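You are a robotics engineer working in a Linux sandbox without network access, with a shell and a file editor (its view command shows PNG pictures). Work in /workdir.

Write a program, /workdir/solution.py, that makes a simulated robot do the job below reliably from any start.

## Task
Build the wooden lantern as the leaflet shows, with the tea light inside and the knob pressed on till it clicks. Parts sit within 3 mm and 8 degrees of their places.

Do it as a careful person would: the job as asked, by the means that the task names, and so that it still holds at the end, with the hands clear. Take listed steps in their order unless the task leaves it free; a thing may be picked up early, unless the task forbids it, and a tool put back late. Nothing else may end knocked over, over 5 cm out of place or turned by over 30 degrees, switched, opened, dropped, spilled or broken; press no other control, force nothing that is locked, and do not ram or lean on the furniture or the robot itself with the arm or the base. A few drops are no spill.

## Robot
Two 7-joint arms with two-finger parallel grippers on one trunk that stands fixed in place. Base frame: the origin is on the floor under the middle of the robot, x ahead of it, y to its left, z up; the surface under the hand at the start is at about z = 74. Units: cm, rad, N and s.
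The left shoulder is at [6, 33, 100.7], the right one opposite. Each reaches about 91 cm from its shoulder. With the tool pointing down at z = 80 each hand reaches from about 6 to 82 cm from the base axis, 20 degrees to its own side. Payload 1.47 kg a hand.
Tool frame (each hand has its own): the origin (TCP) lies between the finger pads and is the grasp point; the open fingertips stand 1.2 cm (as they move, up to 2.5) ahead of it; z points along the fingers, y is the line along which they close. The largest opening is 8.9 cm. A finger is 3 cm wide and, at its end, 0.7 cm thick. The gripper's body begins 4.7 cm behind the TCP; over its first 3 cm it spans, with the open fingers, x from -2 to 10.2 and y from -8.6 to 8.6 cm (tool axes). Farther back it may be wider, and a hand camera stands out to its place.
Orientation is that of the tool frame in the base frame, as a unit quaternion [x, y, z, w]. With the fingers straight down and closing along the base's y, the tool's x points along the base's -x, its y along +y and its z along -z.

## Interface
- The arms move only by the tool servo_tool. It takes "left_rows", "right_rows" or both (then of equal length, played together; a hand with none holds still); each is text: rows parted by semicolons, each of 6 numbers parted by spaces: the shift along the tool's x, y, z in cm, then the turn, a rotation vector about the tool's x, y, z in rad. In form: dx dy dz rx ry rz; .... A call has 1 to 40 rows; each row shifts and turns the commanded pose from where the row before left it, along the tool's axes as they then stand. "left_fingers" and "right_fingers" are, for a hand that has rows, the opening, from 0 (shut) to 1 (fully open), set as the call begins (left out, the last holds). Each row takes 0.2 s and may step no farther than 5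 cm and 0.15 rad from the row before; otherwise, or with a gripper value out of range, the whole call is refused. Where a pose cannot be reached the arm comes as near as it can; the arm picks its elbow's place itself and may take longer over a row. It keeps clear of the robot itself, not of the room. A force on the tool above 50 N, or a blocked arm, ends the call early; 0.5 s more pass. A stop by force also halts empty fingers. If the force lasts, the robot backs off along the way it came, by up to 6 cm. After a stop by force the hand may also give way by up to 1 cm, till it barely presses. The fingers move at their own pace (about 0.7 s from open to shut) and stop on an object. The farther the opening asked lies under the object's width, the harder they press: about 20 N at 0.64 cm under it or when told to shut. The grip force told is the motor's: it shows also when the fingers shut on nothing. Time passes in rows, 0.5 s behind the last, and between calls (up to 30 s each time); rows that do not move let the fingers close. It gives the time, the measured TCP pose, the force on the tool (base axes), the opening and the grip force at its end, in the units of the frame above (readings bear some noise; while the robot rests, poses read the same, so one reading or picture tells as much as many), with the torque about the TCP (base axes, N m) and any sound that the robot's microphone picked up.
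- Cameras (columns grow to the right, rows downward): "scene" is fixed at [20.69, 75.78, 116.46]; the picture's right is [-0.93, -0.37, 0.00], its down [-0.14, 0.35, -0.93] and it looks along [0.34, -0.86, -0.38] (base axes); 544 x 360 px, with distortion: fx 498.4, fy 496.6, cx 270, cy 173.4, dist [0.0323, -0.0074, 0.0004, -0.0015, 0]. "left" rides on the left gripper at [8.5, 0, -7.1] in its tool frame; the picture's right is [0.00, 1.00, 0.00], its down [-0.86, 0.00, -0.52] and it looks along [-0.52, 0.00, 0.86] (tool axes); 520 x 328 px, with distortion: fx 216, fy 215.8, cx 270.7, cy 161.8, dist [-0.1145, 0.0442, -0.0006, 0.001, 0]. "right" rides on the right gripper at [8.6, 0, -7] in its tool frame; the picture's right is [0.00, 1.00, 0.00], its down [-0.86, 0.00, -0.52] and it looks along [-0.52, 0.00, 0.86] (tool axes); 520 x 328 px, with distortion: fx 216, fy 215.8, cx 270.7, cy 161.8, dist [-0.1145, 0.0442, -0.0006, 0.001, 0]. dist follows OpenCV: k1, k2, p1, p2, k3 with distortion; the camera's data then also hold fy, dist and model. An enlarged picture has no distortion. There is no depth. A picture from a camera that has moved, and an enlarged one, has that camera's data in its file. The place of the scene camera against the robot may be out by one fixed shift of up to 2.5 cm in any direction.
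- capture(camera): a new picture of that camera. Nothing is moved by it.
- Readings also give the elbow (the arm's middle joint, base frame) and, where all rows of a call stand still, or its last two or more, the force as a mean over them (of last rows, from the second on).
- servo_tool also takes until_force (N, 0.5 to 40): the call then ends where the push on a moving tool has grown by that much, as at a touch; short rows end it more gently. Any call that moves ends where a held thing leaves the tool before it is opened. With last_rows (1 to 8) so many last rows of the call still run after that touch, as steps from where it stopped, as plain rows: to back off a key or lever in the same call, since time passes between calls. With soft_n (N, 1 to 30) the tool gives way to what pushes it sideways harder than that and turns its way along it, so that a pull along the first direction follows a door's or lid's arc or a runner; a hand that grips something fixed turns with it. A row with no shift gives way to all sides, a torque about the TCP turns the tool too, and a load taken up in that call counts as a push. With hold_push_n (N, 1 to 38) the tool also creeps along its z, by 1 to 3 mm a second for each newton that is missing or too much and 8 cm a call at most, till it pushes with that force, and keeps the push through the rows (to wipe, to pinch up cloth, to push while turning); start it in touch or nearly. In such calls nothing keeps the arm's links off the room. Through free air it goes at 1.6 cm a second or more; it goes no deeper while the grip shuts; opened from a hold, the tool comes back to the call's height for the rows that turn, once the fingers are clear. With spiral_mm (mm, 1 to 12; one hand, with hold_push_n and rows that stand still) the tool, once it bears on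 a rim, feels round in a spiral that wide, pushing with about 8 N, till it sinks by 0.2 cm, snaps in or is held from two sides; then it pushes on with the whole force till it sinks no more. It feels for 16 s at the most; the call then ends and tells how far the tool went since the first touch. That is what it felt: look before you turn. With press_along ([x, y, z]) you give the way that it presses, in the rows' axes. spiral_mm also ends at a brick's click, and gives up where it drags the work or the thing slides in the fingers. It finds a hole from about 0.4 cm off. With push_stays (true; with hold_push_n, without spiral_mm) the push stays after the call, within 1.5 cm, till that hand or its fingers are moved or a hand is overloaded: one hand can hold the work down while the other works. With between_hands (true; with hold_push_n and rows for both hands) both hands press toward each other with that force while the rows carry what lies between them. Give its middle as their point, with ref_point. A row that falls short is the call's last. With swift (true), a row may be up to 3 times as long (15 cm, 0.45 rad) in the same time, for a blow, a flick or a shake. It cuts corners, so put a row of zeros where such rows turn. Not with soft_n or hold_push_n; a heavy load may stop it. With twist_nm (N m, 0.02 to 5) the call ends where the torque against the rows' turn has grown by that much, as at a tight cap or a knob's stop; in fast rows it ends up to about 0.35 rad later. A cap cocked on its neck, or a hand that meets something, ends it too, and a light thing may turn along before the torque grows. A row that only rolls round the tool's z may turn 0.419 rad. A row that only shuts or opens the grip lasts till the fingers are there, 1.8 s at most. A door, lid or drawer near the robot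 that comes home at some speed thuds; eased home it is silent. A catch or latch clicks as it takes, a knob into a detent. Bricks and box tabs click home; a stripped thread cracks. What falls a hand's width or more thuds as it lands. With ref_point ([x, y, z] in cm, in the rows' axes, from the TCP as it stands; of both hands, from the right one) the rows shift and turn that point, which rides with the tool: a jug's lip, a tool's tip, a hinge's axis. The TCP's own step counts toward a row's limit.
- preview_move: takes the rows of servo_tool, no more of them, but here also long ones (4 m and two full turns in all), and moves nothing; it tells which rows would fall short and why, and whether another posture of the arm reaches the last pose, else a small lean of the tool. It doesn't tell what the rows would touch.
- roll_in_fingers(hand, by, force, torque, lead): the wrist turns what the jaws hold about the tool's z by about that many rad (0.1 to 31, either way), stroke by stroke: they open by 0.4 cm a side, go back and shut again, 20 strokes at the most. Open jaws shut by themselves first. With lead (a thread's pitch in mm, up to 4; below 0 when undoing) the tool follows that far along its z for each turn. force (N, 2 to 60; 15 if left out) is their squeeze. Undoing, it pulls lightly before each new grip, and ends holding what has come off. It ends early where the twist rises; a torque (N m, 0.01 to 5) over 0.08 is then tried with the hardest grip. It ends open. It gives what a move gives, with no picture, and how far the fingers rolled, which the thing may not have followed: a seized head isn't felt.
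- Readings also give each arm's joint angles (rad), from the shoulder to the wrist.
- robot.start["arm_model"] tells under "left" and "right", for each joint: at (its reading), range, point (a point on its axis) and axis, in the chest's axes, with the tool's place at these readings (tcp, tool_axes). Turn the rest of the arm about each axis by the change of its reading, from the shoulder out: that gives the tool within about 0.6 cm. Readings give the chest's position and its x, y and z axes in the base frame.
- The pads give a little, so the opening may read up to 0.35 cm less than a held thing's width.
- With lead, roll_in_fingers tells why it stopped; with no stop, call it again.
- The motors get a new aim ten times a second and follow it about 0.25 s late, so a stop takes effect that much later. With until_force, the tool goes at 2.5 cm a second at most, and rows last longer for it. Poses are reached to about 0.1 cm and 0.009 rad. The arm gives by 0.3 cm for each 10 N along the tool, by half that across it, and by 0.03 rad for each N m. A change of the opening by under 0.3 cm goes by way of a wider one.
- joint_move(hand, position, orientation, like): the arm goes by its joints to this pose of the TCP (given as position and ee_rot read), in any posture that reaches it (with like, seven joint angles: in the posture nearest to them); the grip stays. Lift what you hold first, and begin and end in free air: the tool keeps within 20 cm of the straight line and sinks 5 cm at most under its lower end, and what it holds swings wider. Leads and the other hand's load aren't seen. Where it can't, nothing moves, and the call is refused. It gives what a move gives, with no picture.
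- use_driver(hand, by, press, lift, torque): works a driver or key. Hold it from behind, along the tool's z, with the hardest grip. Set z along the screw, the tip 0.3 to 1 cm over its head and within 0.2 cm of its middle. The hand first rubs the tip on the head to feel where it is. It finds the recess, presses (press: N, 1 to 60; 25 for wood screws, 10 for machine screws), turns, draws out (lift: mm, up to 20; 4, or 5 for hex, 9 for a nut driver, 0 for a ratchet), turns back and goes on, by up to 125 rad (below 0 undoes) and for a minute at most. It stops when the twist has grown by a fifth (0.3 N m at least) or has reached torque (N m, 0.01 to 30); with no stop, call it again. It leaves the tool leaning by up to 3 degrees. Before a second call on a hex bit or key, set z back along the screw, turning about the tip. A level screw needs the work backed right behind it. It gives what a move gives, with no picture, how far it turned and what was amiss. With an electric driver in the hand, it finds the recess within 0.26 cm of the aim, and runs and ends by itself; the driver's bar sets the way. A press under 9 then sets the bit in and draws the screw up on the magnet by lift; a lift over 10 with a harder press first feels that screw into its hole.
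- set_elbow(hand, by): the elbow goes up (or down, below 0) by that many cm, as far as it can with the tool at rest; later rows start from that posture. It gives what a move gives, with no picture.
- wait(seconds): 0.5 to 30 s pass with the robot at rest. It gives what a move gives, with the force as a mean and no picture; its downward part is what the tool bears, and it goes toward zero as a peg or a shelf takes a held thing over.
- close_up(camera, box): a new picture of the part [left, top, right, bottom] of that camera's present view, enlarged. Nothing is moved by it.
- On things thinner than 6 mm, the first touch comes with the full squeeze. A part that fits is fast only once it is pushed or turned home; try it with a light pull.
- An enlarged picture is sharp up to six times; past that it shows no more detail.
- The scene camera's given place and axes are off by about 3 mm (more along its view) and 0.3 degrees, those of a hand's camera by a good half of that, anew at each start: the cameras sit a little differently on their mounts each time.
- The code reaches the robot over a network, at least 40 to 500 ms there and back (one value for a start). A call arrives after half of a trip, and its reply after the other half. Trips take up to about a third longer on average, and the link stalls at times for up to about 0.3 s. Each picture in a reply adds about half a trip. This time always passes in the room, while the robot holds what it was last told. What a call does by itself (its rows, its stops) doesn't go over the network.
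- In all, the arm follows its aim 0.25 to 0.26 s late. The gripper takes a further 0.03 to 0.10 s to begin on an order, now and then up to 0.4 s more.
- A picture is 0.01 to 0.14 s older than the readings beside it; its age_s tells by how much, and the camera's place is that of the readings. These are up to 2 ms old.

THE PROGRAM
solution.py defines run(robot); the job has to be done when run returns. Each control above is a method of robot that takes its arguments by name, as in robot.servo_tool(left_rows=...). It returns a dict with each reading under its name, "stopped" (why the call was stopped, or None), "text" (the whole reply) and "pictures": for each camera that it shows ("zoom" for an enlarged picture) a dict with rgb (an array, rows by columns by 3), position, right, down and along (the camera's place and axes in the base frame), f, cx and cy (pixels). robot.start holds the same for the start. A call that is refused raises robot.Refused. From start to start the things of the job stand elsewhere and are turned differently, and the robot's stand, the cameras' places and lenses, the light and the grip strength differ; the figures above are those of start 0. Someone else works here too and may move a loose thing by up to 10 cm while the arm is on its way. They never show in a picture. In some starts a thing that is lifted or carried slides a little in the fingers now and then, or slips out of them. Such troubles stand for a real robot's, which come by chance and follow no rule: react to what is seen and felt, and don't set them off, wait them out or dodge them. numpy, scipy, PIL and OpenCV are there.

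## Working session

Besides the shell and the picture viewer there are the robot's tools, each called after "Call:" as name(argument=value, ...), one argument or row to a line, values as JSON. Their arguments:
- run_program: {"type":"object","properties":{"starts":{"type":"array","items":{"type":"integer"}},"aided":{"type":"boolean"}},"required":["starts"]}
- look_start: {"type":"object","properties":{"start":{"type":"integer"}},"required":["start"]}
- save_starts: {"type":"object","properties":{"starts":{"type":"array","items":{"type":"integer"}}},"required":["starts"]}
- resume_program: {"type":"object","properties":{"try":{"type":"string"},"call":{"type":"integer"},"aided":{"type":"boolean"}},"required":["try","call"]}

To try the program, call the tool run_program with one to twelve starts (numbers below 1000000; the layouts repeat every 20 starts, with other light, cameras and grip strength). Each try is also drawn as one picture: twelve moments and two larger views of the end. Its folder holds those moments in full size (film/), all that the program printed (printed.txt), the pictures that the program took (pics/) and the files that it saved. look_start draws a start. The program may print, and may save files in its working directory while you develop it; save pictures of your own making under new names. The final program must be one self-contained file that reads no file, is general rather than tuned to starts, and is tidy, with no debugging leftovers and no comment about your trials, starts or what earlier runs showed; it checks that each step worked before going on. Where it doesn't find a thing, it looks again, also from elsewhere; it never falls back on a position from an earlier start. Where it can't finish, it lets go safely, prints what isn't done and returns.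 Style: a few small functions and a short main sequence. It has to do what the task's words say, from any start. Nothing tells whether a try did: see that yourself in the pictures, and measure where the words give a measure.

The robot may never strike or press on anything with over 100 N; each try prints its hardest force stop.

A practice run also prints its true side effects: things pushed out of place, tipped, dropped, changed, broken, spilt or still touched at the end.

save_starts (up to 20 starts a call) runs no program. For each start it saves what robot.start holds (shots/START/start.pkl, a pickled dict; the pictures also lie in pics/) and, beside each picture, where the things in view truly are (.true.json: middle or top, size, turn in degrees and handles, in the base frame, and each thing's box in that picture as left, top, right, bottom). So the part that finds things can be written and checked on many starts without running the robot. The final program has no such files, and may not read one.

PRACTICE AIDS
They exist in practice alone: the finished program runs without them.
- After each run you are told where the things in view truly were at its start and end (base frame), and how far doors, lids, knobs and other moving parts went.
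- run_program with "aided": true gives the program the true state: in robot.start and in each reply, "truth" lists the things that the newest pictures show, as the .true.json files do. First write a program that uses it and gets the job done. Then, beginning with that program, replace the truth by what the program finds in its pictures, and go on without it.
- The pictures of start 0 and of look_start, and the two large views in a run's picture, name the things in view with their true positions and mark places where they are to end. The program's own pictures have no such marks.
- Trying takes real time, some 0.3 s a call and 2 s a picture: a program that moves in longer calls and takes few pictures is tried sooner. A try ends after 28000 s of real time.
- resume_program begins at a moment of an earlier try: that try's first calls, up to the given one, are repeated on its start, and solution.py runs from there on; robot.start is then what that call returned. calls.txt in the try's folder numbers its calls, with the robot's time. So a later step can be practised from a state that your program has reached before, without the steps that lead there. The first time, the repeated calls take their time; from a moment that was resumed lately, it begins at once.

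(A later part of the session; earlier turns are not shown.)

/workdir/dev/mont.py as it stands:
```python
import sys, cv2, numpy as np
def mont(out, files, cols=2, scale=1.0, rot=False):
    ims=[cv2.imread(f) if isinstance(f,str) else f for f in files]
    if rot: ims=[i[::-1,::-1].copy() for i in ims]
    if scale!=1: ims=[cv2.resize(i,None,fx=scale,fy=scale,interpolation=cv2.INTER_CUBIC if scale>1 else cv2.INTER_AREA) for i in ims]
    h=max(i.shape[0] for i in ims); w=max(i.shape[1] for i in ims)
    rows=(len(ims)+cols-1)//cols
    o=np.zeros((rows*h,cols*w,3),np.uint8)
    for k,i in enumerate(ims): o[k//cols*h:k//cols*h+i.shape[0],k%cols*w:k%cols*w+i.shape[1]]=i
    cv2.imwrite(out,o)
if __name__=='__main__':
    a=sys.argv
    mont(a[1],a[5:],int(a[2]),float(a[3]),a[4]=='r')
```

```bash
cd /workdir; cat src/5_plan.py src/6_build.py
```

```text
# ---------------------------------------------------------------- choosing grasps

# A pinch is a frame in the part, closed along its y. Floor is the lowest that the fingers may reach on the
# upright part, entry how deep the part goes into its seat, and press the force that seats it.
Pinch = collections.namedtuple('Pinch', 'frame width cost')
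Handling = collections.namedtuple('Handling', 'pinches turn floor entry press')
HANDLING = {
    'tea light': Handling([Pinch(pose((0, 0, 1.35)), 3.8, 0)], 20, 0.95, RECESS, 2),
    'post': Handling([Pinch(pose((0, 0, z)), 1.8, cost) for z, cost in ((8.9, 0), (7.1, 6), (5.2, 12))], 90, 0, TENON, 7),
    'panel': Handling([Pinch(pose((0, 0, 9.15)), 0.4, 0)]
                      + [Pinch(pose((x, 0, z)), 0.4, 10) for x in (-2.6, 2.6) for z in (1.2, 5.2, 9.15)]
                      + [Pinch(pose((0, 0, z)) @ spin(90), 7.3, cost) for z, cost in ((9.2, 8), (5.2, 12), (1.5, 15))],
                      180, 0, POST, 3),
    'frame': Handling([Pinch(pose((0, y, 0.6)), 3.0, 0) for y in (-4.3, 4.3)], 90, 0.18, TENON, 7),
    'roof': Handling([Pinch(pose((0, 0, 4.55)), 3.0, 0)], 90, 3.8, EAVE, 4),
    'knob': Handling([Pinch(pose((0, 0, 1.4)), 2.48, 0)], 20, 0.25, 1.0, 32),
}
SPARE, DEPTH, STEEPEST = 2.0, 1.3, 0.42
Target = collections.namedtuple('Target', 'cost pose floor seat')
Plan = collections.namedtuple('Plan', 'cost arm width grasp source target')


def symmetries(part):
    """Turns after which the part is as before."""
    ends = (0, 180) if part.kind == 'post' else (0,)
    return [part.tipped(spin(yaw) @ spin(end, 1)) for end in ends for yaw in range(0, 360, HANDLING[part.kind].turn)]


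def backward(tool):
    """The way out from a grasp that keeps the part between the open fingers, for 1 cm of height."""
    way = (0, 0, 1) - tool[2, 1] * tool[:3, 1]
    return way / way[2]


def kept_above(floor, where, grasp, width):
    """The grasp, drawn back as far as the fingers need to stay above the floor with the part at that pose."""
    tool = where @ grasp
    lowest = tool[2] @ (0, 0, fingertip(width), 1) - abs(tool[2, :2]) @ (1.55, width / 2 + 1.2)
    return shifted(grasp, max(floor - lowest, 0) * backward(tool) @ where[:3, :3])


def looseness(pinch, grasp):
    """Cost of a grasp whose pads cover the pinch only with their rim."""
    x, _, z = (pinch.frame[:3, 3] - grasp[:3, 3]) @ grasp[:3, :3]
    outside = max(abs(x) - 1.55, z - fingertip(pinch.width))
    return 25 * max(outside + 0.5, 0) ** 2 + 1000 * (outside > 0.12)


def awkwardness(arm, tool):
    """Cost of a tool pose for its lean, and for the strain on the arm there and a little higher."""
    lean = np.degrees(np.arccos(min(-tool[2, 2], 1)))
    return (lean / 20 + (lean / 25) ** 2 + 15 * abs(tool[2, 1]) + abs(arm.posture(tool).roll) / 90
            + arm.strain(tool) + arm.strain(raised(tool, 8)))


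def crowding(arm, tool, width, obstacles, own=()):
    """Cost of how near the hand comes to other things, and its palm to the part, on the way to a pose."""
    opening = min(width + SPARE, OPEN)
    points, way = arm.body(tool, opening), backward(tool)
    ahead = (points - tool[:3, 3]) @ tool[:3, 2]
    shut = apply(tool, [(1.55 * x, y * width / 2, fingertip(width)) for x, y in CORNERS])
    tips, palm = np.r_[points[ahead > -1], shut], points[ahead < -4.6]
    body = distances(points[ahead <= -1], obstacles).min()
    gaps = [distances(tips, obstacles).min(), distances(tips + way, obstacles).min(), body, body,
            distances(points + 5 * way, obstacles).min(), distances(np.r_[palm, palm + 4 * way], own).min()]
    return np.maximum((0.05, 0.8, 0.6, 2, 2, 0.8) - np.array(gaps), 0) ** 2 @ (3000, 30, 500, 8, 10, 300)


def seats(bench, part, seat):
    """Targets in the lantern. A panel may be let go early; a round part should be stood upright first."""
    tilt = np.degrees(np.arccos(np.clip(part.pose[2, 2], -1, 1))) * (part.kind in ('tea light', 'knob'))
    targets = []
    for yaw in range(0, 360, HANDLING[part.kind].turn):
        for short in (0, 3, 4.5) if part.kind == 'panel' else (0,):
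            where = raised(bench.lantern.pose @ seat @ spin(yaw), short)
            targets.append(Target(tilt + 3 * short, where, where[2, 3] + HANDLING[part.kind].floor, seat @ spin(yaw)))
    return targets


def free_places(bench, part, arm, leans):
    """The places on the board, facing away from the shoulder, where the hand has most room for those leans."""
    obstacles = bench.around(part) + [square('', [(5.8, 0), (5.8, 18)]).moved(bench.lantern.pose)]
    radius, places = norm(part.points() - part.middle(), axis=1).max() + 1, []
    disc = [(r * np.cos(a), r * np.sin(a), 3) for r in np.linspace(0, radius, 4) for a in np.arange(0, 6.3, 0.3)]
    for x, y in itertools.product(range(-9, 10, 3), range(-30, 31, 3)):
        at = apply(bench.board, (x, y, 0))
        place = pose(at) @ spin(np.degrees(np.arctan2(*(at - arm.shoulder)[1::-1])))
        tools = [place @ pointing_down((0, 0, 3.6), 180, lean) for lean in leans]
        cost = sum(arm.strain(T) + crowding(arm, T, 3.0, obstacles) for T in tools) + norm(at - part.middle()) / 20
        places.append((cost + 20 * (3 - distances(apply(place, disc), obstacles).min()) ** 2, place))
    return sorted(places, key=lambda place: place[0])[:3]


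def rests(bench, part, arm):
    """Targets on the board from which the part is easier to take: upright, or lying with its top toward the arm."""
    options = []
    if part.kind not in ('post', 'panel'):
        options.append(([spin(yaw) for yaw in range(0, 360, 30)], (0,) if part.pose[2, 2] > 0.8 else (0, 30)))
    if part.kind not in ('frame', 'roof'):
        options.append(([spin(-90, 1) @ spin(yaw) for yaw in range(0, 360, 90)], (-55, 25)))
    targets = []
    for rank, (turns, leans) in enumerate(options):
        for (cost, place), turn in itertools.product(free_places(bench, part, arm, leans), turns):
            where = place @ pose((*-part.middle(turn)[:2], 0.15 - part.points(turn)[:, 2].min())) @ turn
            floor = place[2, 3] + 0.1 + HANDLING[part.kind].floor * (turn[2, 2] > 0.5)
            targets.append(Target(45 + 40 * rank + cost / 2, where, floor, None))
    return targets


def ways(part, arm, targets):
    """All ways for an arm to take the part to the targets, with their costs save for crowding."""
    floor = part.points()[:, 2].min() + 0.07
    for pinch, lean in itertools.product(HANDLING[part.kind].pinches, np.arange(-180, 180, 7.5)):
        plain = pinch.frame @ pointing_down((0, 0, 0), 0, lean) @ pose((0, 0, DEPTH - fingertip(pinch.width)))
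        ends = [target for target in targets if (target.pose @ plain)[2, 2] < -STEEPEST]
        for source in [part.pose @ T for T in symmetries(part)] if ends else []:
            if (source @ plain)[2, 2] < -STEEPEST:
                taken = kept_above(floor, source, plain, pinch.width)
                cost = pinch.cost + awkwardness(arm, source @ taken)
                for target in ends if cost < 100 else []:
                    grasp = kept_above(target.floor, target.pose, taken, pinch.width)
                    yield Plan(cost + target.cost + looseness(pinch, grasp), arm, pinch.width, grasp, source, target)


def easiest(bench, part, plans, setbacks):
    """The plan that costs least, all told. After setbacks chance has a say, so that another way is tried."""
    obstacles, known, best = bench.around(part), {}, None

    def cost_at(where, way):
        tool = where @ way.grasp
        key = (way.arm, way.width, tool.round(2).tobytes())
        if key not in known:
            known[key] = awkwardness(way.arm, tool), crowding(way.arm, tool, way.width, obstacles, part.solids(where))
        return known[key]

    plans = [way._replace(cost=way.cost + 3 * (way.arm is not bench.arm) + 4 * setbacks * RANDOM.exponential())
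             for way in plans]
    for way in sorted(plans, key=lambda way: way.cost):
        if way.cost > (best.cost if best else 400):
            break
        effort = sum(cost_at(way.target.pose, way))
        if effort < 150:
            effort += cost_at(way.source, way)[1]
        if effort < 150 and (not best or way.cost + effort < best.cost):
            best = way._replace(cost=way.cost + effort)
    return best


def detour(bench, part, setbacks):
    return easiest(bench, part, [way for arm in bench.arms for way in ways(part, arm, rests(bench, part, arm))], setbacks)


def plan(bench, part, seat, moves, setbacks):
    """The easiest way to bring the part to its seat or, where there is no easy one, to a place on the way."""
    targets = seats(bench, part, seat)
    best = easiest(bench, part, [way for arm in bench.arms for way in ways(part, arm, targets)], setbacks)
    if not best or best.cost > 45 + 15 * moves:
        other = detour(bench, part, setbacks)
        if other and (not best or other.cost + 15 * moves < best.cost):
            return other
    return best


# ---------------------------------------------------------------- taking and seating

IN_HAND = (0.15, 0.1, 0.15, 0.004, 0.03, 0.004)
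SLIDES = list(itertools.product((0, 0.8, 1.6), (0, 10, -10, 20, -20)))
NUDGES = [(0, 0), (0, 0), (0, 0.08), (0, -0.08), (0.13, 0), (-0.13, 0), (0, 0.16), (0, -0.16), (0.25, 0), (-0.25, 0)]


def height_over(bench, part, seat):
    """How high the part stands over its seat; None where it is not in line with it."""
    offset = inv(bench.lantern.pose @ seat) @ part.pose
    x, y, height = part.middle(offset) - part.centre
    upright = abs(offset[2, 2]) if part.kind == 'post' else offset[2, 2]
    return height if np.hypot(x, y) < 0.3 and upright > np.cos(np.radians(7)) else None


def take(bench, part, way):
    """Look once more at the part from just above it, and grip it."""
    arm, part.pose, goal = way.arm, way.source, way.source @ way.grasp
    above = part.points()[:, 2].max() + 4.3 - goal[2, 3]
    arm.travel(shifted(goal, above * backward(goal)), bench.around(), min(way.width + SPARE, OPEN))
    where, score = fit([arm.view(framing(part))], part, part.pose, FLAT, bench.around(part))
    if score < 0.5:
        raise Trouble(f'the {part.kind} has been moved')
    part.pose, goal = where, where @ way.grasp
    if arm.move(goal, 0.5, until_force=5) and norm((arm.pose - goal)[:3, 3]) > 0.25:
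        raise Trouble(f'the fingers met something on their way to the {part.kind}')
    arm.settle(goal, (0, 0, 0), (0.08, 0.08, 0.06))
    arm.grip(0)
    if abs(arm.opening - way.width) > min(0.35, 0.6 * way.width):
        raise Trouble(f'the fingers did not close on the {part.kind}')
    arm.load, arm.held, arm.width = part, inv(way.grasp), arm.opening


def lift(arm):
    if arm.move(shifted(arm.aim, 2 * backward(arm.aim)), 0.3, until_force=12):
        raise Trouble(f'the {arm.load.kind} is caught')


def take_aim(bench, arm):
    """Measure in one picture where the lantern stands and how the load sits in the fingers."""
    part, lantern, pads = arm.load, bench.lantern, arm.pose @ pose((0, 0, 1.2))
    views, best = [arm.view(np.r_[framing(part, 1.5), framing(lantern)])], 0.45
    found = None
    for sunk, turn in SLIDES:
        guess = raised(pads @ spin(turn, 1) @ inv(pads) @ part.pose, -sunk)
        where, score = fit(views, part, guess, IN_HAND, bench.around(part), pads)
        if score > best:
            found, best = where, score + 0.08
        if best > 0.85:
            break
    if found is None:
        raise Trouble(f'the {part.kind} is not in the fingers as it was')
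    part.pose, arm.held = found, inv(arm.pose) @ found
    where, score = fit(views, lantern, lantern.pose, FLAT, bench.around(lantern))
    if score < 0.5:
        raise Trouble('the lantern has been moved')
    lantern.pose = where


def enter(bench, arm, seat):
    """Feel the load into the mouth of its seat. Gives the tool's pose for the load being home."""
    entry, obstacles = HANDLING[arm.load.kind].entry, bench.around(arm.load)
    arm.travel(raised(bench.lantern.pose @ seat @ inv(arm.held), entry + 1.8), obstacles)
    for x, y in NUDGES:
        take_aim(bench, arm)
        goal = bench.lantern.pose @ seat @ pose((x, y, 0)) @ inv(arm.held)
        arm.move(raised(goal, entry + 1), 0.6, until_force=6)
        arm.settle(raised(goal, entry + 0.25), arm.held[:3, 3], (0.05, 0.05, 0.2))
        arm.move(raised(goal, max(entry - 0.9, 0)), 0.1, until_force=5)
        if arm.pose[2, 3] - goal[2, 3] < entry - 0.35:
            return goal
        arm.glide(arm.line(raised(goal, entry + 1.8), 0.6))
    raise Trouble(f'the {arm.load.kind} does not go into its seat')


def lower(arm, goal):
    """Go down to a pose, and on after a light touch."""
    for _ in range(4):
        if not arm.move(goal, 0.4, until_force=8):
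            return


def press_home(arm, goal):
    """Push the load down until it bears on its seat; the knob, until it clicks."""
    if arm.aim[2, 3] - goal[2, 3] > 0.5:
        lower(arm, raised(goal, 0.3))
    for depth in np.arange(0.4, 3, 0.3):
        stopped = arm.move(raised(goal, -depth), 0.12, until_force=35)
        if stopped or arm.read('wrist_force')[2] > HANDLING[arm.load.kind].press or 'snap' in arm.heard:
            break
    arm.move(raised(goal, arm.pose[2, 3] - goal[2, 3]), 0.3)


def seat_load(bench, arm, target):
    """Bring the load into its seat. One that is in the seat's mouth already is only pushed on."""
    home, height = bench.lantern.pose @ target.seat, height_over(bench, arm.load, target.seat)
    short = target.pose[2, 3] - home[2, 3]
    if height is not None and height < HANDLING[arm.load.kind].entry - 0.2:
        goal = raised(arm.aim, -height)
    else:
        lift(arm)
        goal = enter(bench, arm, target.seat)
    if short > 1:
        lower(arm, raised(goal, short))
    else:
        press_home(arm, goal)


def set_down(bench, arm, where):
    goal = where @ inv(arm.held)
    arm.travel(raised(goal, 2), bench.around(arm.load))
    arm.move(goal, 0.2, until_force=4)


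def let_go(arm):
    """Open the fingers, and draw them back."""
    arm.load = None
    arm.grip(min(arm.opening + 1.2, OPEN))
    arm.glide(arm.line(arm.within_reach(shifted(arm.aim, 5 * backward(arm.aim))), 1.0))


def transfer(bench, part, way):
    """Carry out a plan. If it fails with the part in the fingers, put the part back."""
    if not way:
        raise Trouble(f'there is no way to take the {part.kind} where it lies')
    arm = bench.use(way.arm)
    try:
        take(bench, part, way)
        source = part.pose
        if way.target.seat is None:
            lift(arm)
            set_down(bench, arm, way.target.pose)
        else:
            seat_load(bench, arm, way.target)
            part.pose = bench.lantern.pose @ way.target.seat
        settled = part.pose
        let_go(arm)
        part.pose = settled
    except Trouble:
        if arm.load:
            set_down(bench, arm, source)
        let_go(arm)
        raise


def make_room(bench):
    """Set the knob aside while it is easy to reach, if the lantern is going to stand in the way of it."""
    knob = next(part for part in bench.parts if part.kind == 'knob')
    for setbacks in range(4):
        try:
            locate(bench, knob)
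            if norm(knob.middle() - bench.lantern.middle()) > 14:
                return
            transfer(bench, knob, detour(bench, knob, setbacks))
        except Trouble as trouble:
            print('Trying again:', trouble)


def install(bench, kind, seat):
    """Bring a part of that kind to its seat, and make sure that it is there."""
    part, moves, setbacks = min((p for p in bench.parts if p.kind == kind), key=lambda p: p.pose[0, 3]), 0, 0
    while moves + setbacks < 10:
        try:
            locate(bench, part)
            height = height_over(bench, part, seat)
            if height is not None and height < 0.25 and (kind != 'knob' or any('snap' in a.heard for a in bench.arms)):
                bench.parts.remove(part)
                bench.lantern.shape += part.solids(seat)
                return
            transfer(bench, part, plan(bench, part, seat, moves, setbacks))
            moves += 1
        except Trouble as trouble:
            print('Trying again:', trouble)
            setbacks += 1
            if 'lantern' in str(trouble):
                locate(bench, bench.lantern)
    raise Trouble(f'the {kind} could not be put in')


def steps(lantern):
    """The leaflet's steps as (kind, seat on the base), with the far seats first."""
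    def far_first(seats):
        return sorted(seats, key=lambda T: -norm((lantern.pose @ T)[:2, 3] - (0, 33)))

    deck = BASE_TOP + POST
    return ([('tea light', pose((0, 0, BASE_TOP - RECESS)))]
            + [('post', T) for T in far_first(pose((x, y, BASE_TOP)) for x, y in HOLES)]
            + [('panel', T) for T in far_first(spin(yaw) @ pose((0, PITCH, BASE_TOP)) for yaw in range(0, 360, 90))]
            + [('frame', pose((0, 0, deck))), ('roof', pose((0, 0, deck + FRAME - EAVE))),
               ('knob', pose((0, 0, deck + FRAME - EAVE + BLOCK)))])


def run(robot):
    bench = Bench(robot)
    prepare(bench)
    make_room(bench)
    for kind, seat in steps(bench.lantern):
        install(bench, kind, seat)
    for arm in bench.arms:
        park(arm, bench.around())
```

```bash
cd /workdir; cat dev/hook.py dev/sum.py dev/off.py; ls runs runs/016_start4; cat runs/016_start4/log.txt | cut -c1-220 | tail -90
```

```text
# ======== dev hooks
import builtins, pickle, time, traceback, sys
np.set_printoptions(precision=2, suppress=True, linewidth=200)
_trace = open('trace.txt', 'w'); _log = open('log.txt', 'w'); _G = dict(t=0, truth={}, n=0, t0=time.time())
def log(*a): builtins.print(f"[{_G['t']:.0f}]", *a, file=_log, flush=True)
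def print(*a): log('PRINT', *a); builtins.print(*[str(x)[:90] for x in a])
class _Robot:
    def __init__(s, r): s.r = r; s.start = r.start; s.Refused = r.Refused
    def __getattr__(s, name):
        def call(**k):
            try: r = getattr(s.r, name)(**k)
            except s.Refused as e: log('  REFUSED', name, str(e)[:300]); raise
            _G['n'] += 1; _G['t'] = r.get('time_s', _G['t'])
            if r.get('truth'): _G['truth'] = r['truth']
            f = sys._getframe(1); names = []
            while f and len(names) < 3:
                if f.f_code.co_name not in ('call', 'play', 'move', 'glide', '_play'): names.append(f.f_code.co_name)
                f = f.f_back
            h = k.get('hand') or ('left' if 'left_rows' in k else 'right' if 'right_rows' in k else None)
            if r.get('stopped'): log('  stop', _G['n'], '/'.join(names), r[h + '_position'], r[h + '_wrist_force'], r['stopped'][:150])
            if h: builtins.print(_G['n'], _G['t'], name[:5], h[0], '/'.join(names), r[h + '_position'], 'F', r[h + '_wrist_force'], 'w', r[h + '_gripper_width'], r[h + '_grip_force'], 'q', np.array(r[h + '_joint angles']), 'e', np.array(r[h + '_elbow']).round(), file=_trace, flush=True)
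            if r.get('heard'): log('  SOUND', r['heard'], _G['n'], '/'.join(names))
            return r
        return call
_fits = open('fits.pkl', 'wb')
def _dump(v):
    p = dict(v.picture); p['rgb'] = cv2.imencode('.jpg', p['rgb'], [1, 95, cv2.IMWRITE_JPEG_SAMPLING_FACTOR, cv2.IMWRITE_JPEG_SAMPLING_FACTOR_444])[1]
    return dict(side=v.arm.side, picture=p, tool=v.arm.pose, hand=_raw(v.hand), mount=v.arm.mount_error)
def _raw(ss): return [(s.colour, s.points.astype(np.float32), s.planes.astype(np.float32)) for s in ss]
def _near(part, where):
    T = [t for t in _G['truth'] if part.kind in t['name'] and 'centre' in t]
    if not T: return T, ''
    c = apply(where, part.centre); t = min(T, key=lambda t: norm(c - t['centre']))
    return T, f"err {c - t['centre']} tyaw {t['yaw']} ttilt {t['tilt']}"
_fit = fit; _pend = []
def _flush():
    if not _pend: return
    name, n, views, part, guess, slack, others, a, k, where, score = max(_pend, key=lambda p: p[-1] + 0.08 * (p is _pend[0] and p[0] == 'take_aim'))
    first = _pend[0]; d = np.r_[part.middle(where) - part.middle(first[4]), screw(where @ inv(first[4]))[3:]]; _G['f'] = _G.get('f', -1) + 1; T, e = _near(part, where)
    log(f" fit#{_G['f']} call {n} {name} {part.kind.split()[0]} {views[-1].arm.side[0]} s={score:.2f} d={d[:3]} {np.degrees(d[3:]).round(1)} at {part.middle(where)} tilt {np.degrees(np.arccos(np.clip(where[2, 2], -1, 1))):.0f} {e}" + (f' of {len(_pend)} first {first[-1]:.2f}' if len(_pend) > 1 else ''))
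    pickle.dump(dict(name=name, kind=part.kind, views=[_dump(v) for v in views], shape=_raw(part.shape), guess=first[4], slack=slack, others=_raw(others), where=where, truth=T, a=a, k=k), _fits); _fits.flush(); _pend.clear()
def fit(views, part, guess, slack, others, *a, **k):
    if _pend and (_pend[0][2] is not views or _pend[0][3] is not part): _flush()
    where, score = _fit(views, part, guess, slack, others, *a, **k); f = sys._getframe(1)
    while f.f_code.co_name[0] == '<': f = f.f_back
    _pend.append((f.f_code.co_name, _G['n'], views, part, guess, slack, others, a, k, where, score))
    return where, score
_call = Arm.call
def _armcall(self, *a, **k): _flush(); return _call(self, *a, **k)
_armcall.__code__ = _armcall.__code__.replace(co_name='call'); Arm.call = _armcall
_identify = identify
def identify(views, part, others, near):
    t = time.process_time(); w, s = _identify(views, part, others, near); _flush()
    log(f'identify {part.kind} near {np.array(near)} s={s:.2f} at {part.middle(w)} z {w[:3, 2]} {_near(part, w)[1]} cpu {time.process_time() - t:.0f}'); return w, s
_transfer = transfer
def transfer(bench, part, w):
    _flush(); _G['bench'] = bench
    if w:
        f = lambda T: f"{T[:3, 3].round().astype(int)} yaw {heading(T)[0]:.0f} lean {-np.degrees(heading(T)[1][1]):.0f} {np.round(w.arm.posture(T)[1:]).astype(int)}"
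        log(f"plan {part.kind} {w.arm.side[0]} w{w.width} cost {w.cost:.0f} {'seat' if w.target.seat is not None else 'rest'} pick {f(w.source @ w.grasp)} put {f(w.target.pose @ w.grasp)} call {_G['n']}")
    pickle.dump(dict(n=_G['n'], fixtures=_raw(bench.fixtures), board=bench.board, parts=[(p.kind, p.pose, _raw(p.shape) if p is bench.lantern else None) for p in bench.parts], index=bench.parts.index(part), mounts=[a.mount_error for a in bench.arms]), _states); _states.flush()
    return _transfer(bench, part, w)
_states = open('states.pkl', 'wb')
_calibrate = calibrate
def calibrate(arm, *a):
    r = _calibrate(arm, *a); log('calibrate', arm.side, r[0][:3, 3], round(r[1], 2), screw(arm.mount_error) * [1, 1, 1, 57, 57, 57]); return r
_run = run
def run(robot):
    try: _run(_Robot(robot))
    except Exception: _flush(); log(traceback.format_exc()[-900:]); builtins.print(traceback.format_exc()[-200:])
    _flush(); log('end real', round(time.time() - _G['t0']), 'cpu', round(time.process_time()))
import sys,re,glob,numpy as np
for d in sys.argv[1:]:
    print('==',d.split('/')[-1])
    for l in open(d+'/log.txt'):
        l=l.rstrip(); show=False
        m=re.search(r'call \d+ (\w+) (\w+) . s=([\d.]+) d=\[(.*?)\] \[(.*?)\]',l)
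        if m:
            sc=float(m[3]); dd=np.array(m[4].split(),float); rr=np.array(m[5].split(),float)
            if m[1] in('find_rack','identify') or (m[1]=='examine' and m[2]=='base'): continue
            show=sc<0.62 or (m[1] in('take_aim','take') and (abs(dd).max()>(0.45 if m[2]=='base' else 0.25) or abs(rr).max()>2.5)) or (m[1]=='examine' and abs(dd).max()>1.5)
        elif 'plan ' in l: show=float(re.search(r'cost ([\d.]+)',l)[1])>30
        elif 'calibrate' in l: show=float(re.search(r'\] ([\d.]+) \[',l)[1])<0.7
        elif l.startswith('['): show=not re.search('snap',l) and not re.search(r'stop \d+ (enter|press_home|lower)',l)
        elif 'rror' in l or 'Trouble' in l: show=True
        if show: print(re.sub(r' +',' ',l).replace('[ ','[').replace('; the commanded pose',' |').split(' |')[0].replace('the force on the tool changed by as much as was asked','FORCE').replace('stopped in row','row')[:185])
import sys, pickle, glob, numpy as np, cv2, time
sys.path.insert(0,'/workdir/dev')
from mont import mont
for f in sorted(glob.glob('/workdir/src/[0-9]_*.py')): exec(compile(open(f).read(),f,'exec'))
np.set_printoptions(precision=3,suppress=True,linewidth=170)
class FakeArm:
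    def __init__(s,side): s.side=side; s.mount_error=np.eye(4)
def mkview(d,arms):
    a=arms[d['side']]; a.pose,a.opening=d['tool'],d['opening']; return View(a,d['picture'])
def tpose(t,dz): return pose(np.array(t['centre'])-[0,0,dz])@spin(t['yaw'])
def draw(view,solids,others=(),span=0.1,k=1):
    im=np.ascontiguousarray(view.picture['rgb'][:,:,::-1]); im=cv2.resize(im,None,fx=k,fy=k)
    p,n,f,h=find_edges(view,solids,list(others),span); e=view.project(p)
    for a,b,c,m in zip(e,f,h,n):
        ok=c and abs((a-b)@m)<1+view.f/800
        cv2.circle(im,tuple(((a+.5)*k*16-8).astype(int)),16,(0,255,0) if ok else (0,255,255) if c else (0,0,255),-1,cv2.LINE_AA,4)
    return im
runs:
002_start0
003_start0
004_start0
005_start0
007_start14
008_start1
008_start10
008_start16
008_start8
009_start0
009_start11
009_start12
009_start8
010_start8
011_start0
011_start1
011_start11
011_start2
011_start3
011_start5
011_start6
011_start8
012_start12
013_start14
014_start14
015_start14
015_start16
015_start17
015_start2
016_start0
016_start10
016_start13
016_start15
016_start18
016_start19
016_start4
016_start7
016_start8
016_start9

runs/016_start4:
calls.txt
film
film.png
fits.pkl
log.txt
pics
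printed.txt
solution.py
states.pkl
trace.txt
[158]  fit#10 call 92 take post l s=0.90 d=[-0.02  0.01 -0.  ] [ 0.   0.  -0.2] at [42.35 33.03 81.29] tilt 0 err [-0.15  0.03 -0.01] tyaw -90.0 ttilt 0
[173]  fit#11 call 100 take_aim post l s=0.73 d=[0.02 0.02 0.01] [-0.1 -0.   0. ] at [54.19 -0.61 84.93] tilt 0 err [-0.11 -0.01 -0.07] tyaw -90.0 ttilt 0 of 15 first 0.73
[173]  fit#12 call 100 take_aim base l s=0.89 d=[-0.17  0.02 -0.04] [-0.1  0.   0. ] at [49.85  3.57 75.73] tilt 0 err [-0.15  0.07 -0.07] tyaw -90.0 ttilt 0
[194]  fit#13 call 112 examine post l s=0.92 d=[ 0.02 -0.04  0.15] [0.  0.  0.4] at [54.07 -0.67 82.  ] tilt 0 err [-0.13 -0.07  0.1 ] tyaw -90.0 ttilt 0
[194]  fit#14 call 112 examine base l s=0.86 d=[-0.05 -0.01  0.04] [-0.1 -0.   0.1] at [49.8   3.56 75.76] tilt 0 err [-0.1  -0.04 -0.04] tyaw -90.0 ttilt 0
[202]  fit#15 call 117 examine post l s=0.91 d=[0.16 0.21 0.01] [-0.  -0.   0.7] at [47.37 33.02 81.33] tilt 0 err [-0.13  0.02  0.03] tyaw -90.0 ttilt 0
[202] plan post l w1.8 cost 0 seat pick [47 33 86] yaw 180 lean 0 [35  0  0 44  0] put [54  8 87] yaw 180 lean -0 [ 48 -28   0  52  28] call 117
[205]  fit#16 call 120 take post l s=0.88 d=[-0.01  0.02 -0.02] [ 0.1  0.  -0.5] at [47.36 33.04 81.31] tilt 0 err [-0.14  0.04  0.01] tyaw -90.0 ttilt 0
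[223]  fit#17 call 132 take_aim post l s=0.70 d=[ 0.09  0.   -0.02] [ 0.  -0.3  0. ] at [53.9   7.72 84.85] tilt 0 err [-0.1   0.02 -0.05] tyaw -90.0 ttilt 0 of 15 first 0.70
[223]  fit#18 call 132 take_aim base l s=0.90 d=[ 0.07 -0.01  0.01] [ 0.2  0.1 -0.3] at [49.87  3.56 75.78] tilt 0 err [-0.03 -0.04 -0.02] tyaw -90.0 ttilt 0
[253]  fit#19 call 153 examine post l s=0.90 d=[-0.01 -0.04  0.05] [-0.  -0.1  0.6] at [54.08  7.71 81.95] tilt 0 err [-0.12  0.01  0.05] tyaw -90.0 ttilt 0
[253]  fit#20 call 153 examine base l s=0.91 d=[-0.01 -0.07  0.02] [-0.1  0.  -0. ] at [49.86  3.48 75.79] tilt 0 err [-0.14 -0.02 -0.01] tyaw -90.0 ttilt 0
[261]  fit#21 call 158 examine post l s=0.91 d=[ 0.17  0.21 -0.01] [ 0.  -0.   0.2] at [52.38 33.   81.31] tilt 0 err [-0.12  0.    0.01] tyaw -90.0 ttilt 0
[261] plan post l w1.8 cost 0 seat pick [52 33 86] yaw 180 lean 0 [40  0  0 46  0] put [46 -1 87] yaw 180 lean 0 [ 46 -40   0  50  40] call 158
[264]  fit#22 call 161 take post l s=0.89 d=[-0.01  0.01 -0.01] [0.  0.  0.1] at [52.37 33.02 81.29] tilt 0 err [-0.13  0.02 -0.01] tyaw -90.0 ttilt 0
[280]  fit#23 call 170 take_aim post l s=0.64 d=[ 0.01  0.04 -0.03] [-0.  -0.5  0. ] at [45.89 -0.61 84.93] tilt 1 err [-0.01 -0.01  0.13] tyaw -90.0 ttilt 1 of 15 first 0.64
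[280]  fit#24 call 170 take_aim base l s=0.87 d=[0.06 0.05 0.01] [ 0.2 -0.1  0.3] at [49.91  3.54 75.8 ] tilt 0 err [-0.09  0.04 -0.  ] tyaw -90.0 ttilt 0
[305]  fit#25 call 188 examine post l s=0.95 d=[-0.26  0.08 -0.  ] [-0.1  0.1  0. ] at [45.46 -0.6  81.91] tilt 0 err [-0.14 -0.    0.01] tyaw -90.0 ttilt 0
[313]  fit#26 call 193 examine post l s=0.87 d=[0.16 0.24 0.05] [-0.  -0.   0.7] at [57.37 33.02 81.36] tilt 0 err [-0.13  0.02  0.06] tyaw -90.0 ttilt 0
[313] plan post l w1.8 cost 0 seat pick [57 33 86] yaw 181 lean 0 [45  0  0 49  0] put [46  8 87] yaw 180 lean -0 [ 41 -33   0  47  33] call 193
[316]  fit#27 call 196 take post l s=0.89 d=[ 0.03  0.   -0.02] [ 0.1  0.  -0.3] at [57.4  33.02 81.35] tilt 0 err [-0.1   0.02  0.05] tyaw -90.0 ttilt 0
[329]  fit#28 call 203 take_aim post l s=0.64 d=[ 0.04  0.04 -0.03] [-0.  -0.6 -0. ] at [45.72  7.78 84.74] tilt 1 err [0.02 0.08 0.14] tyaw -90.0 ttilt 0 of 15 first 0.64
[329]  fit#29 call 203 take_aim base l s=0.88 d=[-0.13  0.04 -0.  ] [ 0.  -0.  -0.6] at [49.78  3.58 75.8 ] tilt 0 err [-0.12  0.08 -0.  ] tyaw -91.0 ttilt 0
[351]  fit#30 call 217 examine post l s=0.92 d=[-0.19  0.05 -0.06] [-0.2  0.   0.3] at [45.43  7.85 81.87] tilt 0 err [-0.07  0.05 -0.03] tyaw -91.0 ttilt 0
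[359]  fit#31 call 222 examine panel l s=0.86 d=[0.24 0.34 0.03] [ 0.1  0.1 -0.5] at [43.89 21.06 80.1 ] tilt 0 err [-0.11  0.06 -0.  ] tyaw -90.0 ttilt 0
[359] plan panel l w0.4 cost 6 seat pick [44 21 85] yaw 90 lean 0 [ 33 -18   0  42 -72] put [54  4 87] yaw 89 lean 0 [ 50 -32   0  54 -59] call 222
[364]  fit#32 call 225 take panel l s=0.97 d=[ 0.01  0.04 -0.  ] [-0.  -0.  -0.1] at [43.9  21.1  80.09] tilt 0 err [-0.1   0.1  -0.01] tyaw -90.0 ttilt 0
[378]   stop 235 travel/enter/seat_load [45.63, 18.15, 98.39] [0.0, -0.4, 0.8] stopped in row 9 (left hand): the held thing left the tool; the commanded pose is now the measured one
[381] PRINT Trying again: the panel slipped out of the fingers
[386]  fit#33 call 241 examine panel l s=0.11 d=[ 0.46 -0.01 -0.17] [ -1.4   3.3 -18.9] at [46.09 18.15 93.09] tilt 4 err [-0.01 -2.75 12.19] tyaw -89.0 ttilt 26
[401]  fit#34 call 251 identify panel l s=0.78 d=[ 0.01  0.14 -0.26] [158.9   2.  -77.1] at [46.09 20.86 80.95] tilt 153 err [-0.01 -0.04  0.05] tyaw -89.0 ttilt 26 of 4 first 0.72
[401] identify panel near [45.62 18.16 93.26] s=0.72 at [46.08 20.84 80.92] z [0.45 0.01 0.89] err [-0.02 -0.06  0.02] tyaw -89.0 ttilt 26 cpu 2
[415]  fit#35 call 256 examine panel l s=0.81 d=[0.09 0.08 0.18] [ 0.2  0.4 -0.2] at [46.17 20.91 81.09] tilt 27 err [0.07 0.01 0.19] tyaw -89.0 ttilt 26
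[415] plan panel l w7.3 cost 35 seat pick [48 21 85] yaw 180 lean 12 [ 43 -15   3  59  13] put [54  4 91] yaw 179 lean -15 [ 45 -34   9  41  41] call 256
[420]  fit#36 call 259 take panel l s=0.33 d=[-0.07  0.06  0.  ] [ 0.  -0.   0.5] at [46.1  20.97 81.09] tilt 27 err [-0.    0.07  0.19] tyaw -89.0 ttilt 26
[423] PRINT Trying again: the panel has been moved
[431]  fit#37 call 266 examine panel l s=0.81 d=[ 0.04 -0.02  0.01] [-0.4 -0.1  0.3] at [46.21 20.89 81.1 ] tilt 27 err [ 0.11 -0.01  0.2 ] tyaw -89.0 ttilt 26
[431] plan panel l w7.3 cost 34 seat pick [48 21 85] yaw 181 lean 12 [ 42 -14   3  59  13] put [54  4 91] yaw 179 lean -15 [ 45 -34   9  41  41] call 266
[436]  fit#38 call 269 take panel l s=0.33 d=[0.05 0.11 0.  ] [-0.  -0.  -1.1] at [46.25 21.   81.11] tilt 27 err [0.15 0.1  0.21] tyaw -89.0 ttilt 26
[439] PRINT Trying again: the panel has been moved
[447]  fit#39 call 276 examine panel l s=0.81 d=[-0.01  0.03 -0.04] [-0.   0.2  0. ] at [46.2  20.92 81.06] tilt 27 err [0.1  0.02 0.16] tyaw -89.0 ttilt 26
[447] plan panel l w7.3 cost 36 seat pick [48 21 85] yaw 181 lean 12 [ 42 -14   3  59  13] put [54  4 91] yaw 179 lean -15 [ 45 -34   9  41  41] call 276
[452]  fit#40 call 279 take panel l s=0.31 d=[0.11 0.1  0.  ] [-0.  -0.  -1.8] at [46.31 21.02 81.06] tilt 27 err [0.21 0.12 0.16] tyaw -89.0 ttilt 26
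[455] PRINT Trying again: the panel has been moved
[463]  fit#41 call 286 examine panel l s=0.84 d=[0.01 0.   0.01] [ 0.4 -0.  -0.2] at [46.21 20.92 81.07] tilt 27 err [0.11 0.02 0.17] tyaw -89.0 ttilt 26
[463] plan panel l w7.3 cost 36 seat pick [48 21 85] yaw 180 lean 19 [ 46 -14   4  69  12] put [54  4 91] yaw 179 lean -8 [ 48 -33   4  50  35] call 286
[468]  fit#42 call 289 take panel l s=0.31 d=[-0.04  0.07  0.  ] [ 0.  -0.   0.3] at [46.16 20.99 81.07] tilt 27 err [0.06 0.09 0.17] tyaw -89.0 ttilt 26
[471] PRINT Trying again: the panel has been moved
[478]  fit#43 call 296 examine panel l s=0.80 d=[-0.01  0.03 -0.01] [0.  0.2 0. ] at [46.19 20.95 81.06] tilt 27 err [0.09 0.05 0.16] tyaw -89.0 ttilt 26
[478] plan panel l w7.3 cost 41 seat pick [48 21 85] yaw 180 lean 5 [ 39 -15   1  49  15] put [54  4 91] yaw 179 lean -23 [ 43 -35  15  32  50] call 296
[484]  fit#44 call 299 take panel l s=0.40 d=[-0.15 -0.02 -0.  ] [ 0.  -0.   0.3] at [46.05 20.93 81.06] tilt 27 err [-0.05  0.03  0.16] tyaw -89.0 ttilt 26
[486] PRINT Trying again: the panel has been moved
[494]  fit#45 call 306 examine panel l s=0.82 d=[ 0.02 -0.05  0.07] [-0.2 -0.5 -0. ] at [46.21 20.9  81.13] tilt 27 err [0.11 0.   0.23] tyaw -89.0 ttilt 26
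[494] plan panel l w7.3 cost 39 seat pick [48 21 85] yaw 180 lean -3 [ 36 -16   1  39  18] put [54  4 91] yaw 179 lean -30 [ 41 -35  25  26  60] call 306
[499]  fit#46 call 309 take panel l s=0.40 d=[-0.22 -0.11 -0.  ] [ 0.  -0.  -0.4] at [45.99 20.8  81.13] tilt 27 err [-0.11 -0.1   0.23] tyaw -89.0 ttilt 26
[502] PRINT Trying again: the panel has been moved
[509]  fit#47 call 316 examine panel l s=0.83 d=[-0.01 -0.02  0.02] [-0.2  0.5  0. ] at [46.2  20.88 81.15] tilt 27 err [ 0.1  -0.02  0.25] tyaw -89.0 ttilt 26
[509] plan panel l w7.3 cost 33 seat pick [48 21 85] yaw 180 lean 12 [ 43 -14   3  59  13] put [54  4 91] yaw 179 lean -15 [ 45 -34   9  41  41] call 316
[519]  fit#48 call 322 take panel l s=0.40 d=[-0.04  0.09  0.  ] [ 0.  -0.   0.6] at [46.15 20.96 81.15] tilt 27 err [0.05 0.06 0.25] tyaw -89.0 ttilt 26
[521] PRINT Trying again: the panel has been moved
[529]  fit#49 call 329 examine panel l s=0.81 d=[ 0.01  0.03 -0.02] [ 0. -0.  0.] at [46.21 20.91 81.14] tilt 27 err [0.11 0.01 0.24] tyaw -89.0 ttilt 26
[529] plan panel l w7.3 cost 35 seat pick [48 21 85] yaw 180 lean 12 [ 43 -14   3  59  13] put [54  4 91] yaw 179 lean -15 [ 45 -34   9  41  41] call 329
[534]  fit#50 call 332 take panel l s=0.38 d=[-0.06  0.07  0.  ] [ 0.  -0.   0.5] at [46.15 20.98 81.14] tilt 27 err [0.05 0.08 0.24] tyaw -89.0 ttilt 26
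[536] PRINT Trying again: the panel has been moved
[544]  fit#51 call 339 examine panel l s=0.83 d=[-0.01 -0.   -0.05] [-0.1 -0.1  0.1] at [46.2  20.91 81.09] tilt 27 err [0.1  0.01 0.19] tyaw -89.0 ttilt 26
[544] plan panel l w7.3 cost 49 seat pick [48 21 85] yaw 181 lean -11 [ 33 -17   4  28  22] put [54  4 91] yaw 179 lean -38 [ 39 -37  38  23  67] call 339
[552]  fit#52 call 342 take panel l s=0.53 d=[-0.18 -0.01 -0.  ] [ 0.  -0.   0.6] at [46.02 20.9  81.09] tilt 27 err [-0.08 -0.    0.19] tyaw -89.0 ttilt 26
[570]  fit#53 call 353 take_aim panel l s=0.60 d=[ 0.42  0.   -1.6 ] [-0.  -9.4  0.3] at [54.39  3.66 92.42] tilt 10 err [ 0.29 -0.04 -1.38] tyaw -91.0 ttilt 2 of 15 first 0.47
[570]  fit#54 call 353 take_aim base l s=0.77 d=[-0.2   0.02  0.01] [-0.  -0.   0.1] at [49.58  3.6  75.8 ] tilt 0 err [-0.12 -0.    0.  ] tyaw -90.0 ttilt 0
[577]   stop 358 enter/seat_load/transfer [53.45, 3.52, 96.88] [-0.9, 0.5, 1.1] stopped in row 9 (left hand): the force on the tool changed by as much as was asked; the commanded pose now lies on the row's line, as far a
[579]  fit#55 call 360 take_aim panel l s=0.85 d=[1.54 0.05 0.16] [ -0.2 -18.3  -0. ] at [55.31  3.55 94.33] tilt 19 err [-0.39  0.05  0.23] tyaw -91.0 ttilt 16 of 4 first 0.58
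[579]  fit#56 call 360 take_aim base l s=0.72 d=[0.04 0.01 0.  ] [-0.  -0.1 -0.1] at [49.63  3.6  75.8 ] tilt 0 err [-0.07  0.    0.  ] tyaw -90.0 ttilt 0
[584]   stop 364 enter/seat_load/transfer [53.46, 3.5, 97.29] [1.0, -0.2, 1.3] stopped in row 8 (left hand): the force on the tool changed by as much as was asked; the commanded pose now lies on the row's line, as far al
[586]  fit#57 call 366 take_aim panel l s=0.85 d=[-0.13 -0.07  0.12] [ 0.1  3.5 -0. ] at [53.56  3.45 94.28] tilt 4 err [-0.14  0.05  0.38] tyaw -92.0 ttilt 6
[586]  fit#58 call 366 take_aim base l s=0.86 d=[-0.02 -0.02  0.  ] [0.  0.1 0.3] at [49.61  3.59 75.8 ] tilt 0 err [-0.09 -0.01  0.  ] tyaw -90.0 ttilt 0
[592]   stop 372 enter/seat_load/transfer [53.33, 3.64, 97.23] [0.2, 0.3, 0.5] stopped in row 7 (left hand): the force on the tool changed by as much as was asked; the commanded pose now lies on the row's line, as far al
[594]  fit#59 call 374 take_aim panel l s=0.87 d=[-0.12 -0.03  0.17] [ 0.1  2.6 -0. ] at [53.72  3.65 94.35] tilt 2 err [-0.18  0.05  0.45] tyaw -91.0 ttilt 5
[594]  fit#60 call 374 take_aim base l s=0.87 d=[-0.01  0.01  0.  ] [-0.   0.1 -0. ] at [49.6   3.59 75.81] tilt 0 err [-0.1  -0.01  0.01] tyaw -90.0 ttilt 0
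[606] Traceback (most recent call last):
  File "solution.py", line 1335, in run
    try: _run(_Robot(robot))
         ~~~~^^^^^^^^^^^^^^^
  File "solution.py", line 1262, in run
    install(bench, kind, seat)
    ~~~~~~~^^^^^^^^^^^^^^^^^^^
  File "solution.py", line 1241, in install
    raise Trouble(f'the {kind} could not be put in')
<run_path>.Trouble: the panel could not be put in

[606] end real 461 cpu 60
```

View /workdir/runs/016_start4/film.png

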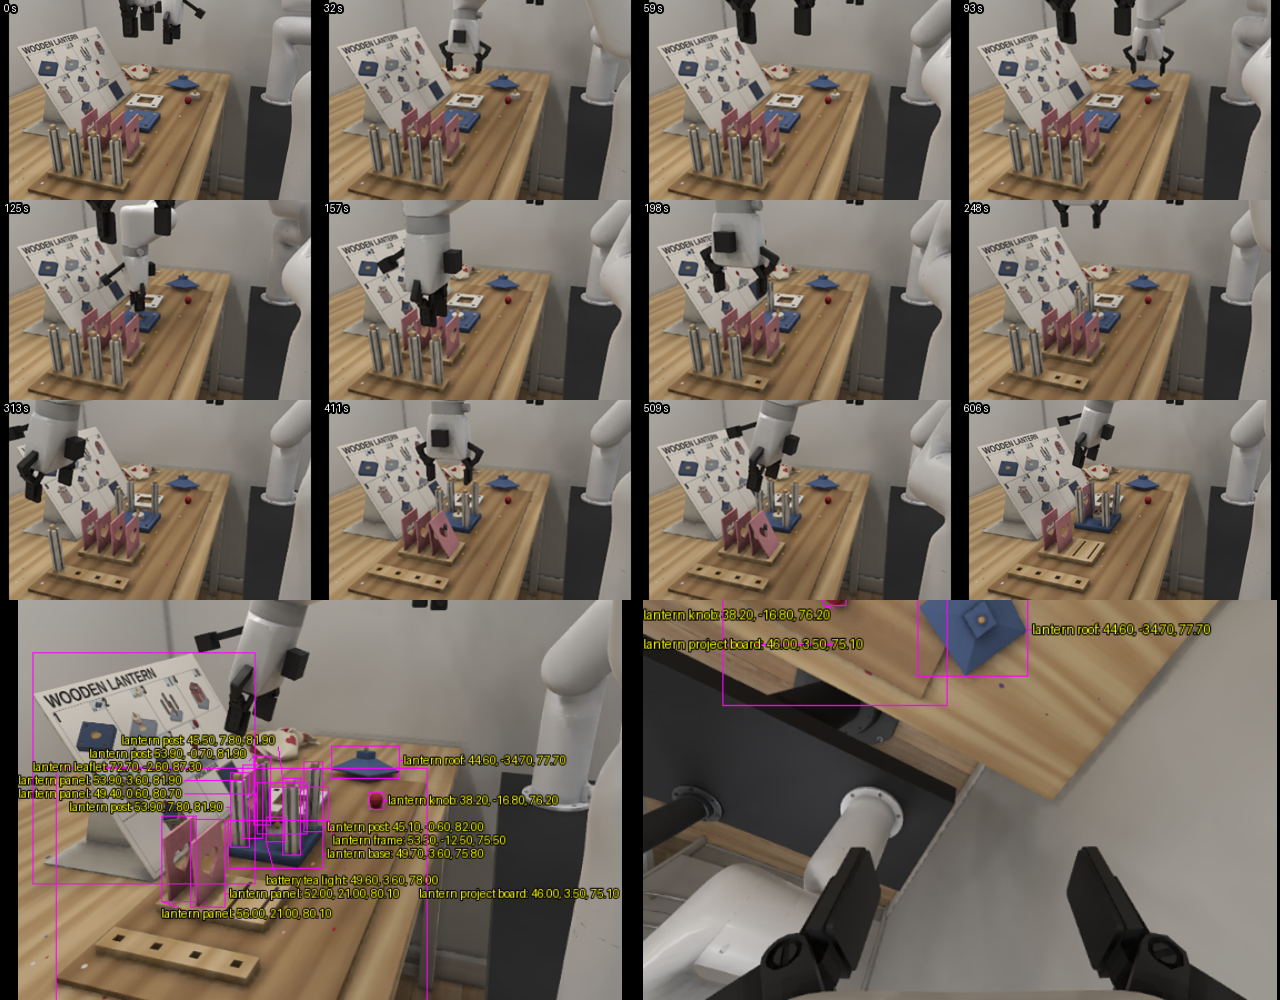

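```bash
cd /workdir; tail -32 runs/016_start4/trace.txt | cut -c1-130; cat runs/016_start4/printed.txt | tail -20; ls runs/016_start4/pics | tail -5
```

```text
347 559.9 servo l lift/seat_load/transfer [47.72, 20.98, 87.06] F [-0.1, 0.3, -0.3] w 7.28 27.2 q [-0.47 -0.11  0.78  2.49  0.04  
348 563.7 servo l travel/enter/seat_load [53.74, 3.63, 100.48] F [0.3, -0.2, -0.7] w 7.28 27.8 q [-0.87 -0.3   1.44  2.21 -0.18  0
349 565.5 servo l rise/travel/enter [53.45, 3.73, 117.78] F [0.3, -0.6, 0.0] w 7.28 27.7 q [-0.58 -0.3   1.09  1.81 -0.08  0.9   0
350 567.3 joint l swing/travel/enter [53.69, 3.47, 118.0] F [0.5, 0.8, -0.7] w 7.28 27.5 q [ 0.35 -0.1   0.32  1.77 -0.43  0.97  0
351 569.2 servo l travel/enter/seat_load [53.74, 3.78, 100.12] F [-0.5, 0.8, -0.6] w 7.28 27.7 q [ 0.3  -0.02  0.33  2.17 -0.73  0
352 570.0 servo l travel/enter/seat_load [53.67, 3.64, 98.41] F [0.1, 0.1, -0.9] w 7.28 28.1 q [ 0.3   0.    0.33  2.19 -0.79  0.5
354 572.3 servo l enter/seat_load/transfer [53.49, 3.61, 97.82] F [0.3, 0.6, -0.2] w 7.28 27.8 q [ 0.3   0.04  0.33  2.12 -0.55  0
355 573.2 servo l settle/enter/seat_load [53.49, 3.62, 97.19] F [-0.4, -0.9, -0.9] w 7.28 27.6 q [ 0.3   0.05  0.33  2.13 -0.57  0
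356 574.0 servo l settle/enter/seat_load [53.49, 3.62, 97.17] F [-0.5, 0.7, -0.1] w 7.28 27.6 q [ 0.3   0.05  0.33  2.13 -0.57  0.
357 574.8 servo l settle/enter/seat_load [53.44, 3.59, 97.18] F [-0.2, 0.1, 0.1] w 7.28 27.2 q [ 0.3   0.04  0.33  2.14 -0.56  0.5
358 577.2 servo l enter/seat_load/transfer [53.45, 3.52, 96.88] F [-0.9, 0.5, 1.1] w 7.28 27.5 q [ 0.3   0.05  0.33  2.14 -0.58  0
359 578.7 servo l enter/seat_load/transfer [53.45, 3.5, 98.72] F [0.3, -0.6, -0.2] w 7.28 27.6 q [ 0.3   0.02  0.33  2.12 -0.53  0
361 580.5 servo l enter/seat_load/transfer [53.37, 3.41, 98.04] F [0.5, -0.8, 0.3] w 7.28 28.3 q [ 0.27  0.17  0.35  1.85 -0.21  0
362 581.5 servo l settle/enter/seat_load [53.42, 3.42, 97.45] F [0.2, 0.1, 3.0] w 7.28 27.9 q [ 0.28  0.18  0.34  1.86 -0.21  0.95
363 582.3 servo l settle/enter/seat_load [53.42, 3.48, 97.42] F [-0.5, 0.3, 4.0] w 7.28 27.8 q [ 0.27  0.18  0.34  1.87 -0.21  0.9
364 584.5 servo l enter/seat_load/transfer [53.46, 3.5, 97.29] F [1.0, -0.2, 1.3] w 7.28 28.2 q [ 0.27  0.17  0.34  1.88 -0.21  0.
365 585.6 servo l enter/seat_load/transfer [53.33, 3.46, 98.91] F [0.0, 0.9, 0.1] w 7.28 28.0 q [ 0.27  0.16  0.35  1.84 -0.2   0.
367 587.0 servo l enter/seat_load/transfer [53.23, 3.63, 97.9] F [-0.5, -0.4, -0.4] w 7.28 27.6 q [ 0.28  0.13  0.34  1.92 -0.24  
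368 588.2 servo l settle/enter/seat_load [53.12, 3.55, 97.27] F [0.1, 0.0, 0.5] w 7.28 28.7 q [ 0.28  0.14  0.34  1.94 -0.25  0.87
369 589.0 servo l settle/enter/seat_load [53.12, 3.55, 97.26] F [0.3, 0.1, 2.4] w 7.28 27.8 q [ 0.28  0.14  0.34  1.94 -0.25  0.87
370 589.7 servo l settle/enter/seat_load [53.1, 3.56, 97.26] F [0.4, 0.5, 2.0] w 7.28 27.7 q [ 0.28  0.14  0.34  1.94 -0.25  0.87 
371 590.5 servo l settle/enter/seat_load [53.24, 3.59, 97.25] F [-0.5, 0.5, 2.2] w 7.28 27.6 q [ 0.28  0.14  0.34  1.94 -0.25  0.8
372 592.4 servo l enter/seat_load/transfer [53.33, 3.64, 97.23] F [0.2, 0.3, 0.5] w 7.28 28.3 q [ 0.28  0.14  0.34  1.94 -0.26  0.
373 593.6 servo l enter/seat_load/transfer [53.29, 3.67, 98.78] F [-0.2, -0.4, -1.0] w 7.28 28.3 q [ 0.28  0.12  0.34  1.91 -0.25 
375 594.9 servo l enter/seat_load/transfer [53.33, 3.77, 97.77] F [-0.4, -0.3, 0.5] w 7.28 27.5 q [ 0.29  0.11  0.33  1.97 -0.29  
376 595.9 servo l settle/enter/seat_load [53.41, 3.66, 97.06] F [-0.4, 0.0, 0.2] w 7.28 27.2 q [ 0.29  0.12  0.33  1.98 -0.3   0.8
377 596.6 servo l settle/enter/seat_load [53.27, 3.76, 97.08] F [-0.1, 0.9, -0.6] w 7.28 27.9 q [ 0.29  0.12  0.33  1.98 -0.3   0.
378 597.4 servo l settle/enter/seat_load [53.29, 3.61, 97.04] F [-0.3, 0.2, -1.3] w 7.28 28.1 q [ 0.29  0.12  0.33  1.98 -0.3   0.
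379 600.4 servo l enter/seat_load/transfer [53.26, 3.51, 95.9] F [-0.6, 0.5, -0.2] w 7.28 27.1 q [ 0.29  0.13  0.33  2.   -0.32  0
380 603.6 servo l lower/seat_load/transfer [53.3, 3.52, 90.83] F [-0.2, -0.8, -0.4] w 7.28 28.1 q [ 0.3   0.2   0.31  2.06 -0.39  
381 604.5 servo l grip/let_go/transfer [53.3, 3.52, 90.83] F [0.4, -0.6, -0.3] w 8.5 0.1 q [ 0.3   0.2   0.31  2.06 -0.39  0.66  0
382 606.3 servo l let_go/transfer/transfer [53.39, 3.44, 95.68] F [0.8, 0.5, 0.0] w 8.5 0.0 q [ 0.3   0.14  0.33  1.99 -0.32  0.78
Trying again: the panel slipped out of the fingers
Trying again: the panel has been moved
Trying again: the panel has been moved
Trying again: the panel has been moved
Trying again: the panel has been moved
Trying again: the panel has been moved
Trying again: the panel has been moved
Trying again: the panel has been moved
Trying again: the panel has been moved
ll(bench, kind, seat)
    ~~~~~~~^^^^^^^^^^^^^^^^^^^
  File "solution.py", line 1241, in install
    raise Trouble(f'the {kind} could not be put in')
<run_path>.Trouble: the panel could not be put in

404_zoom.png
410_zoom.json
410_zoom.png
418_zoom.json
418_zoom.png
```

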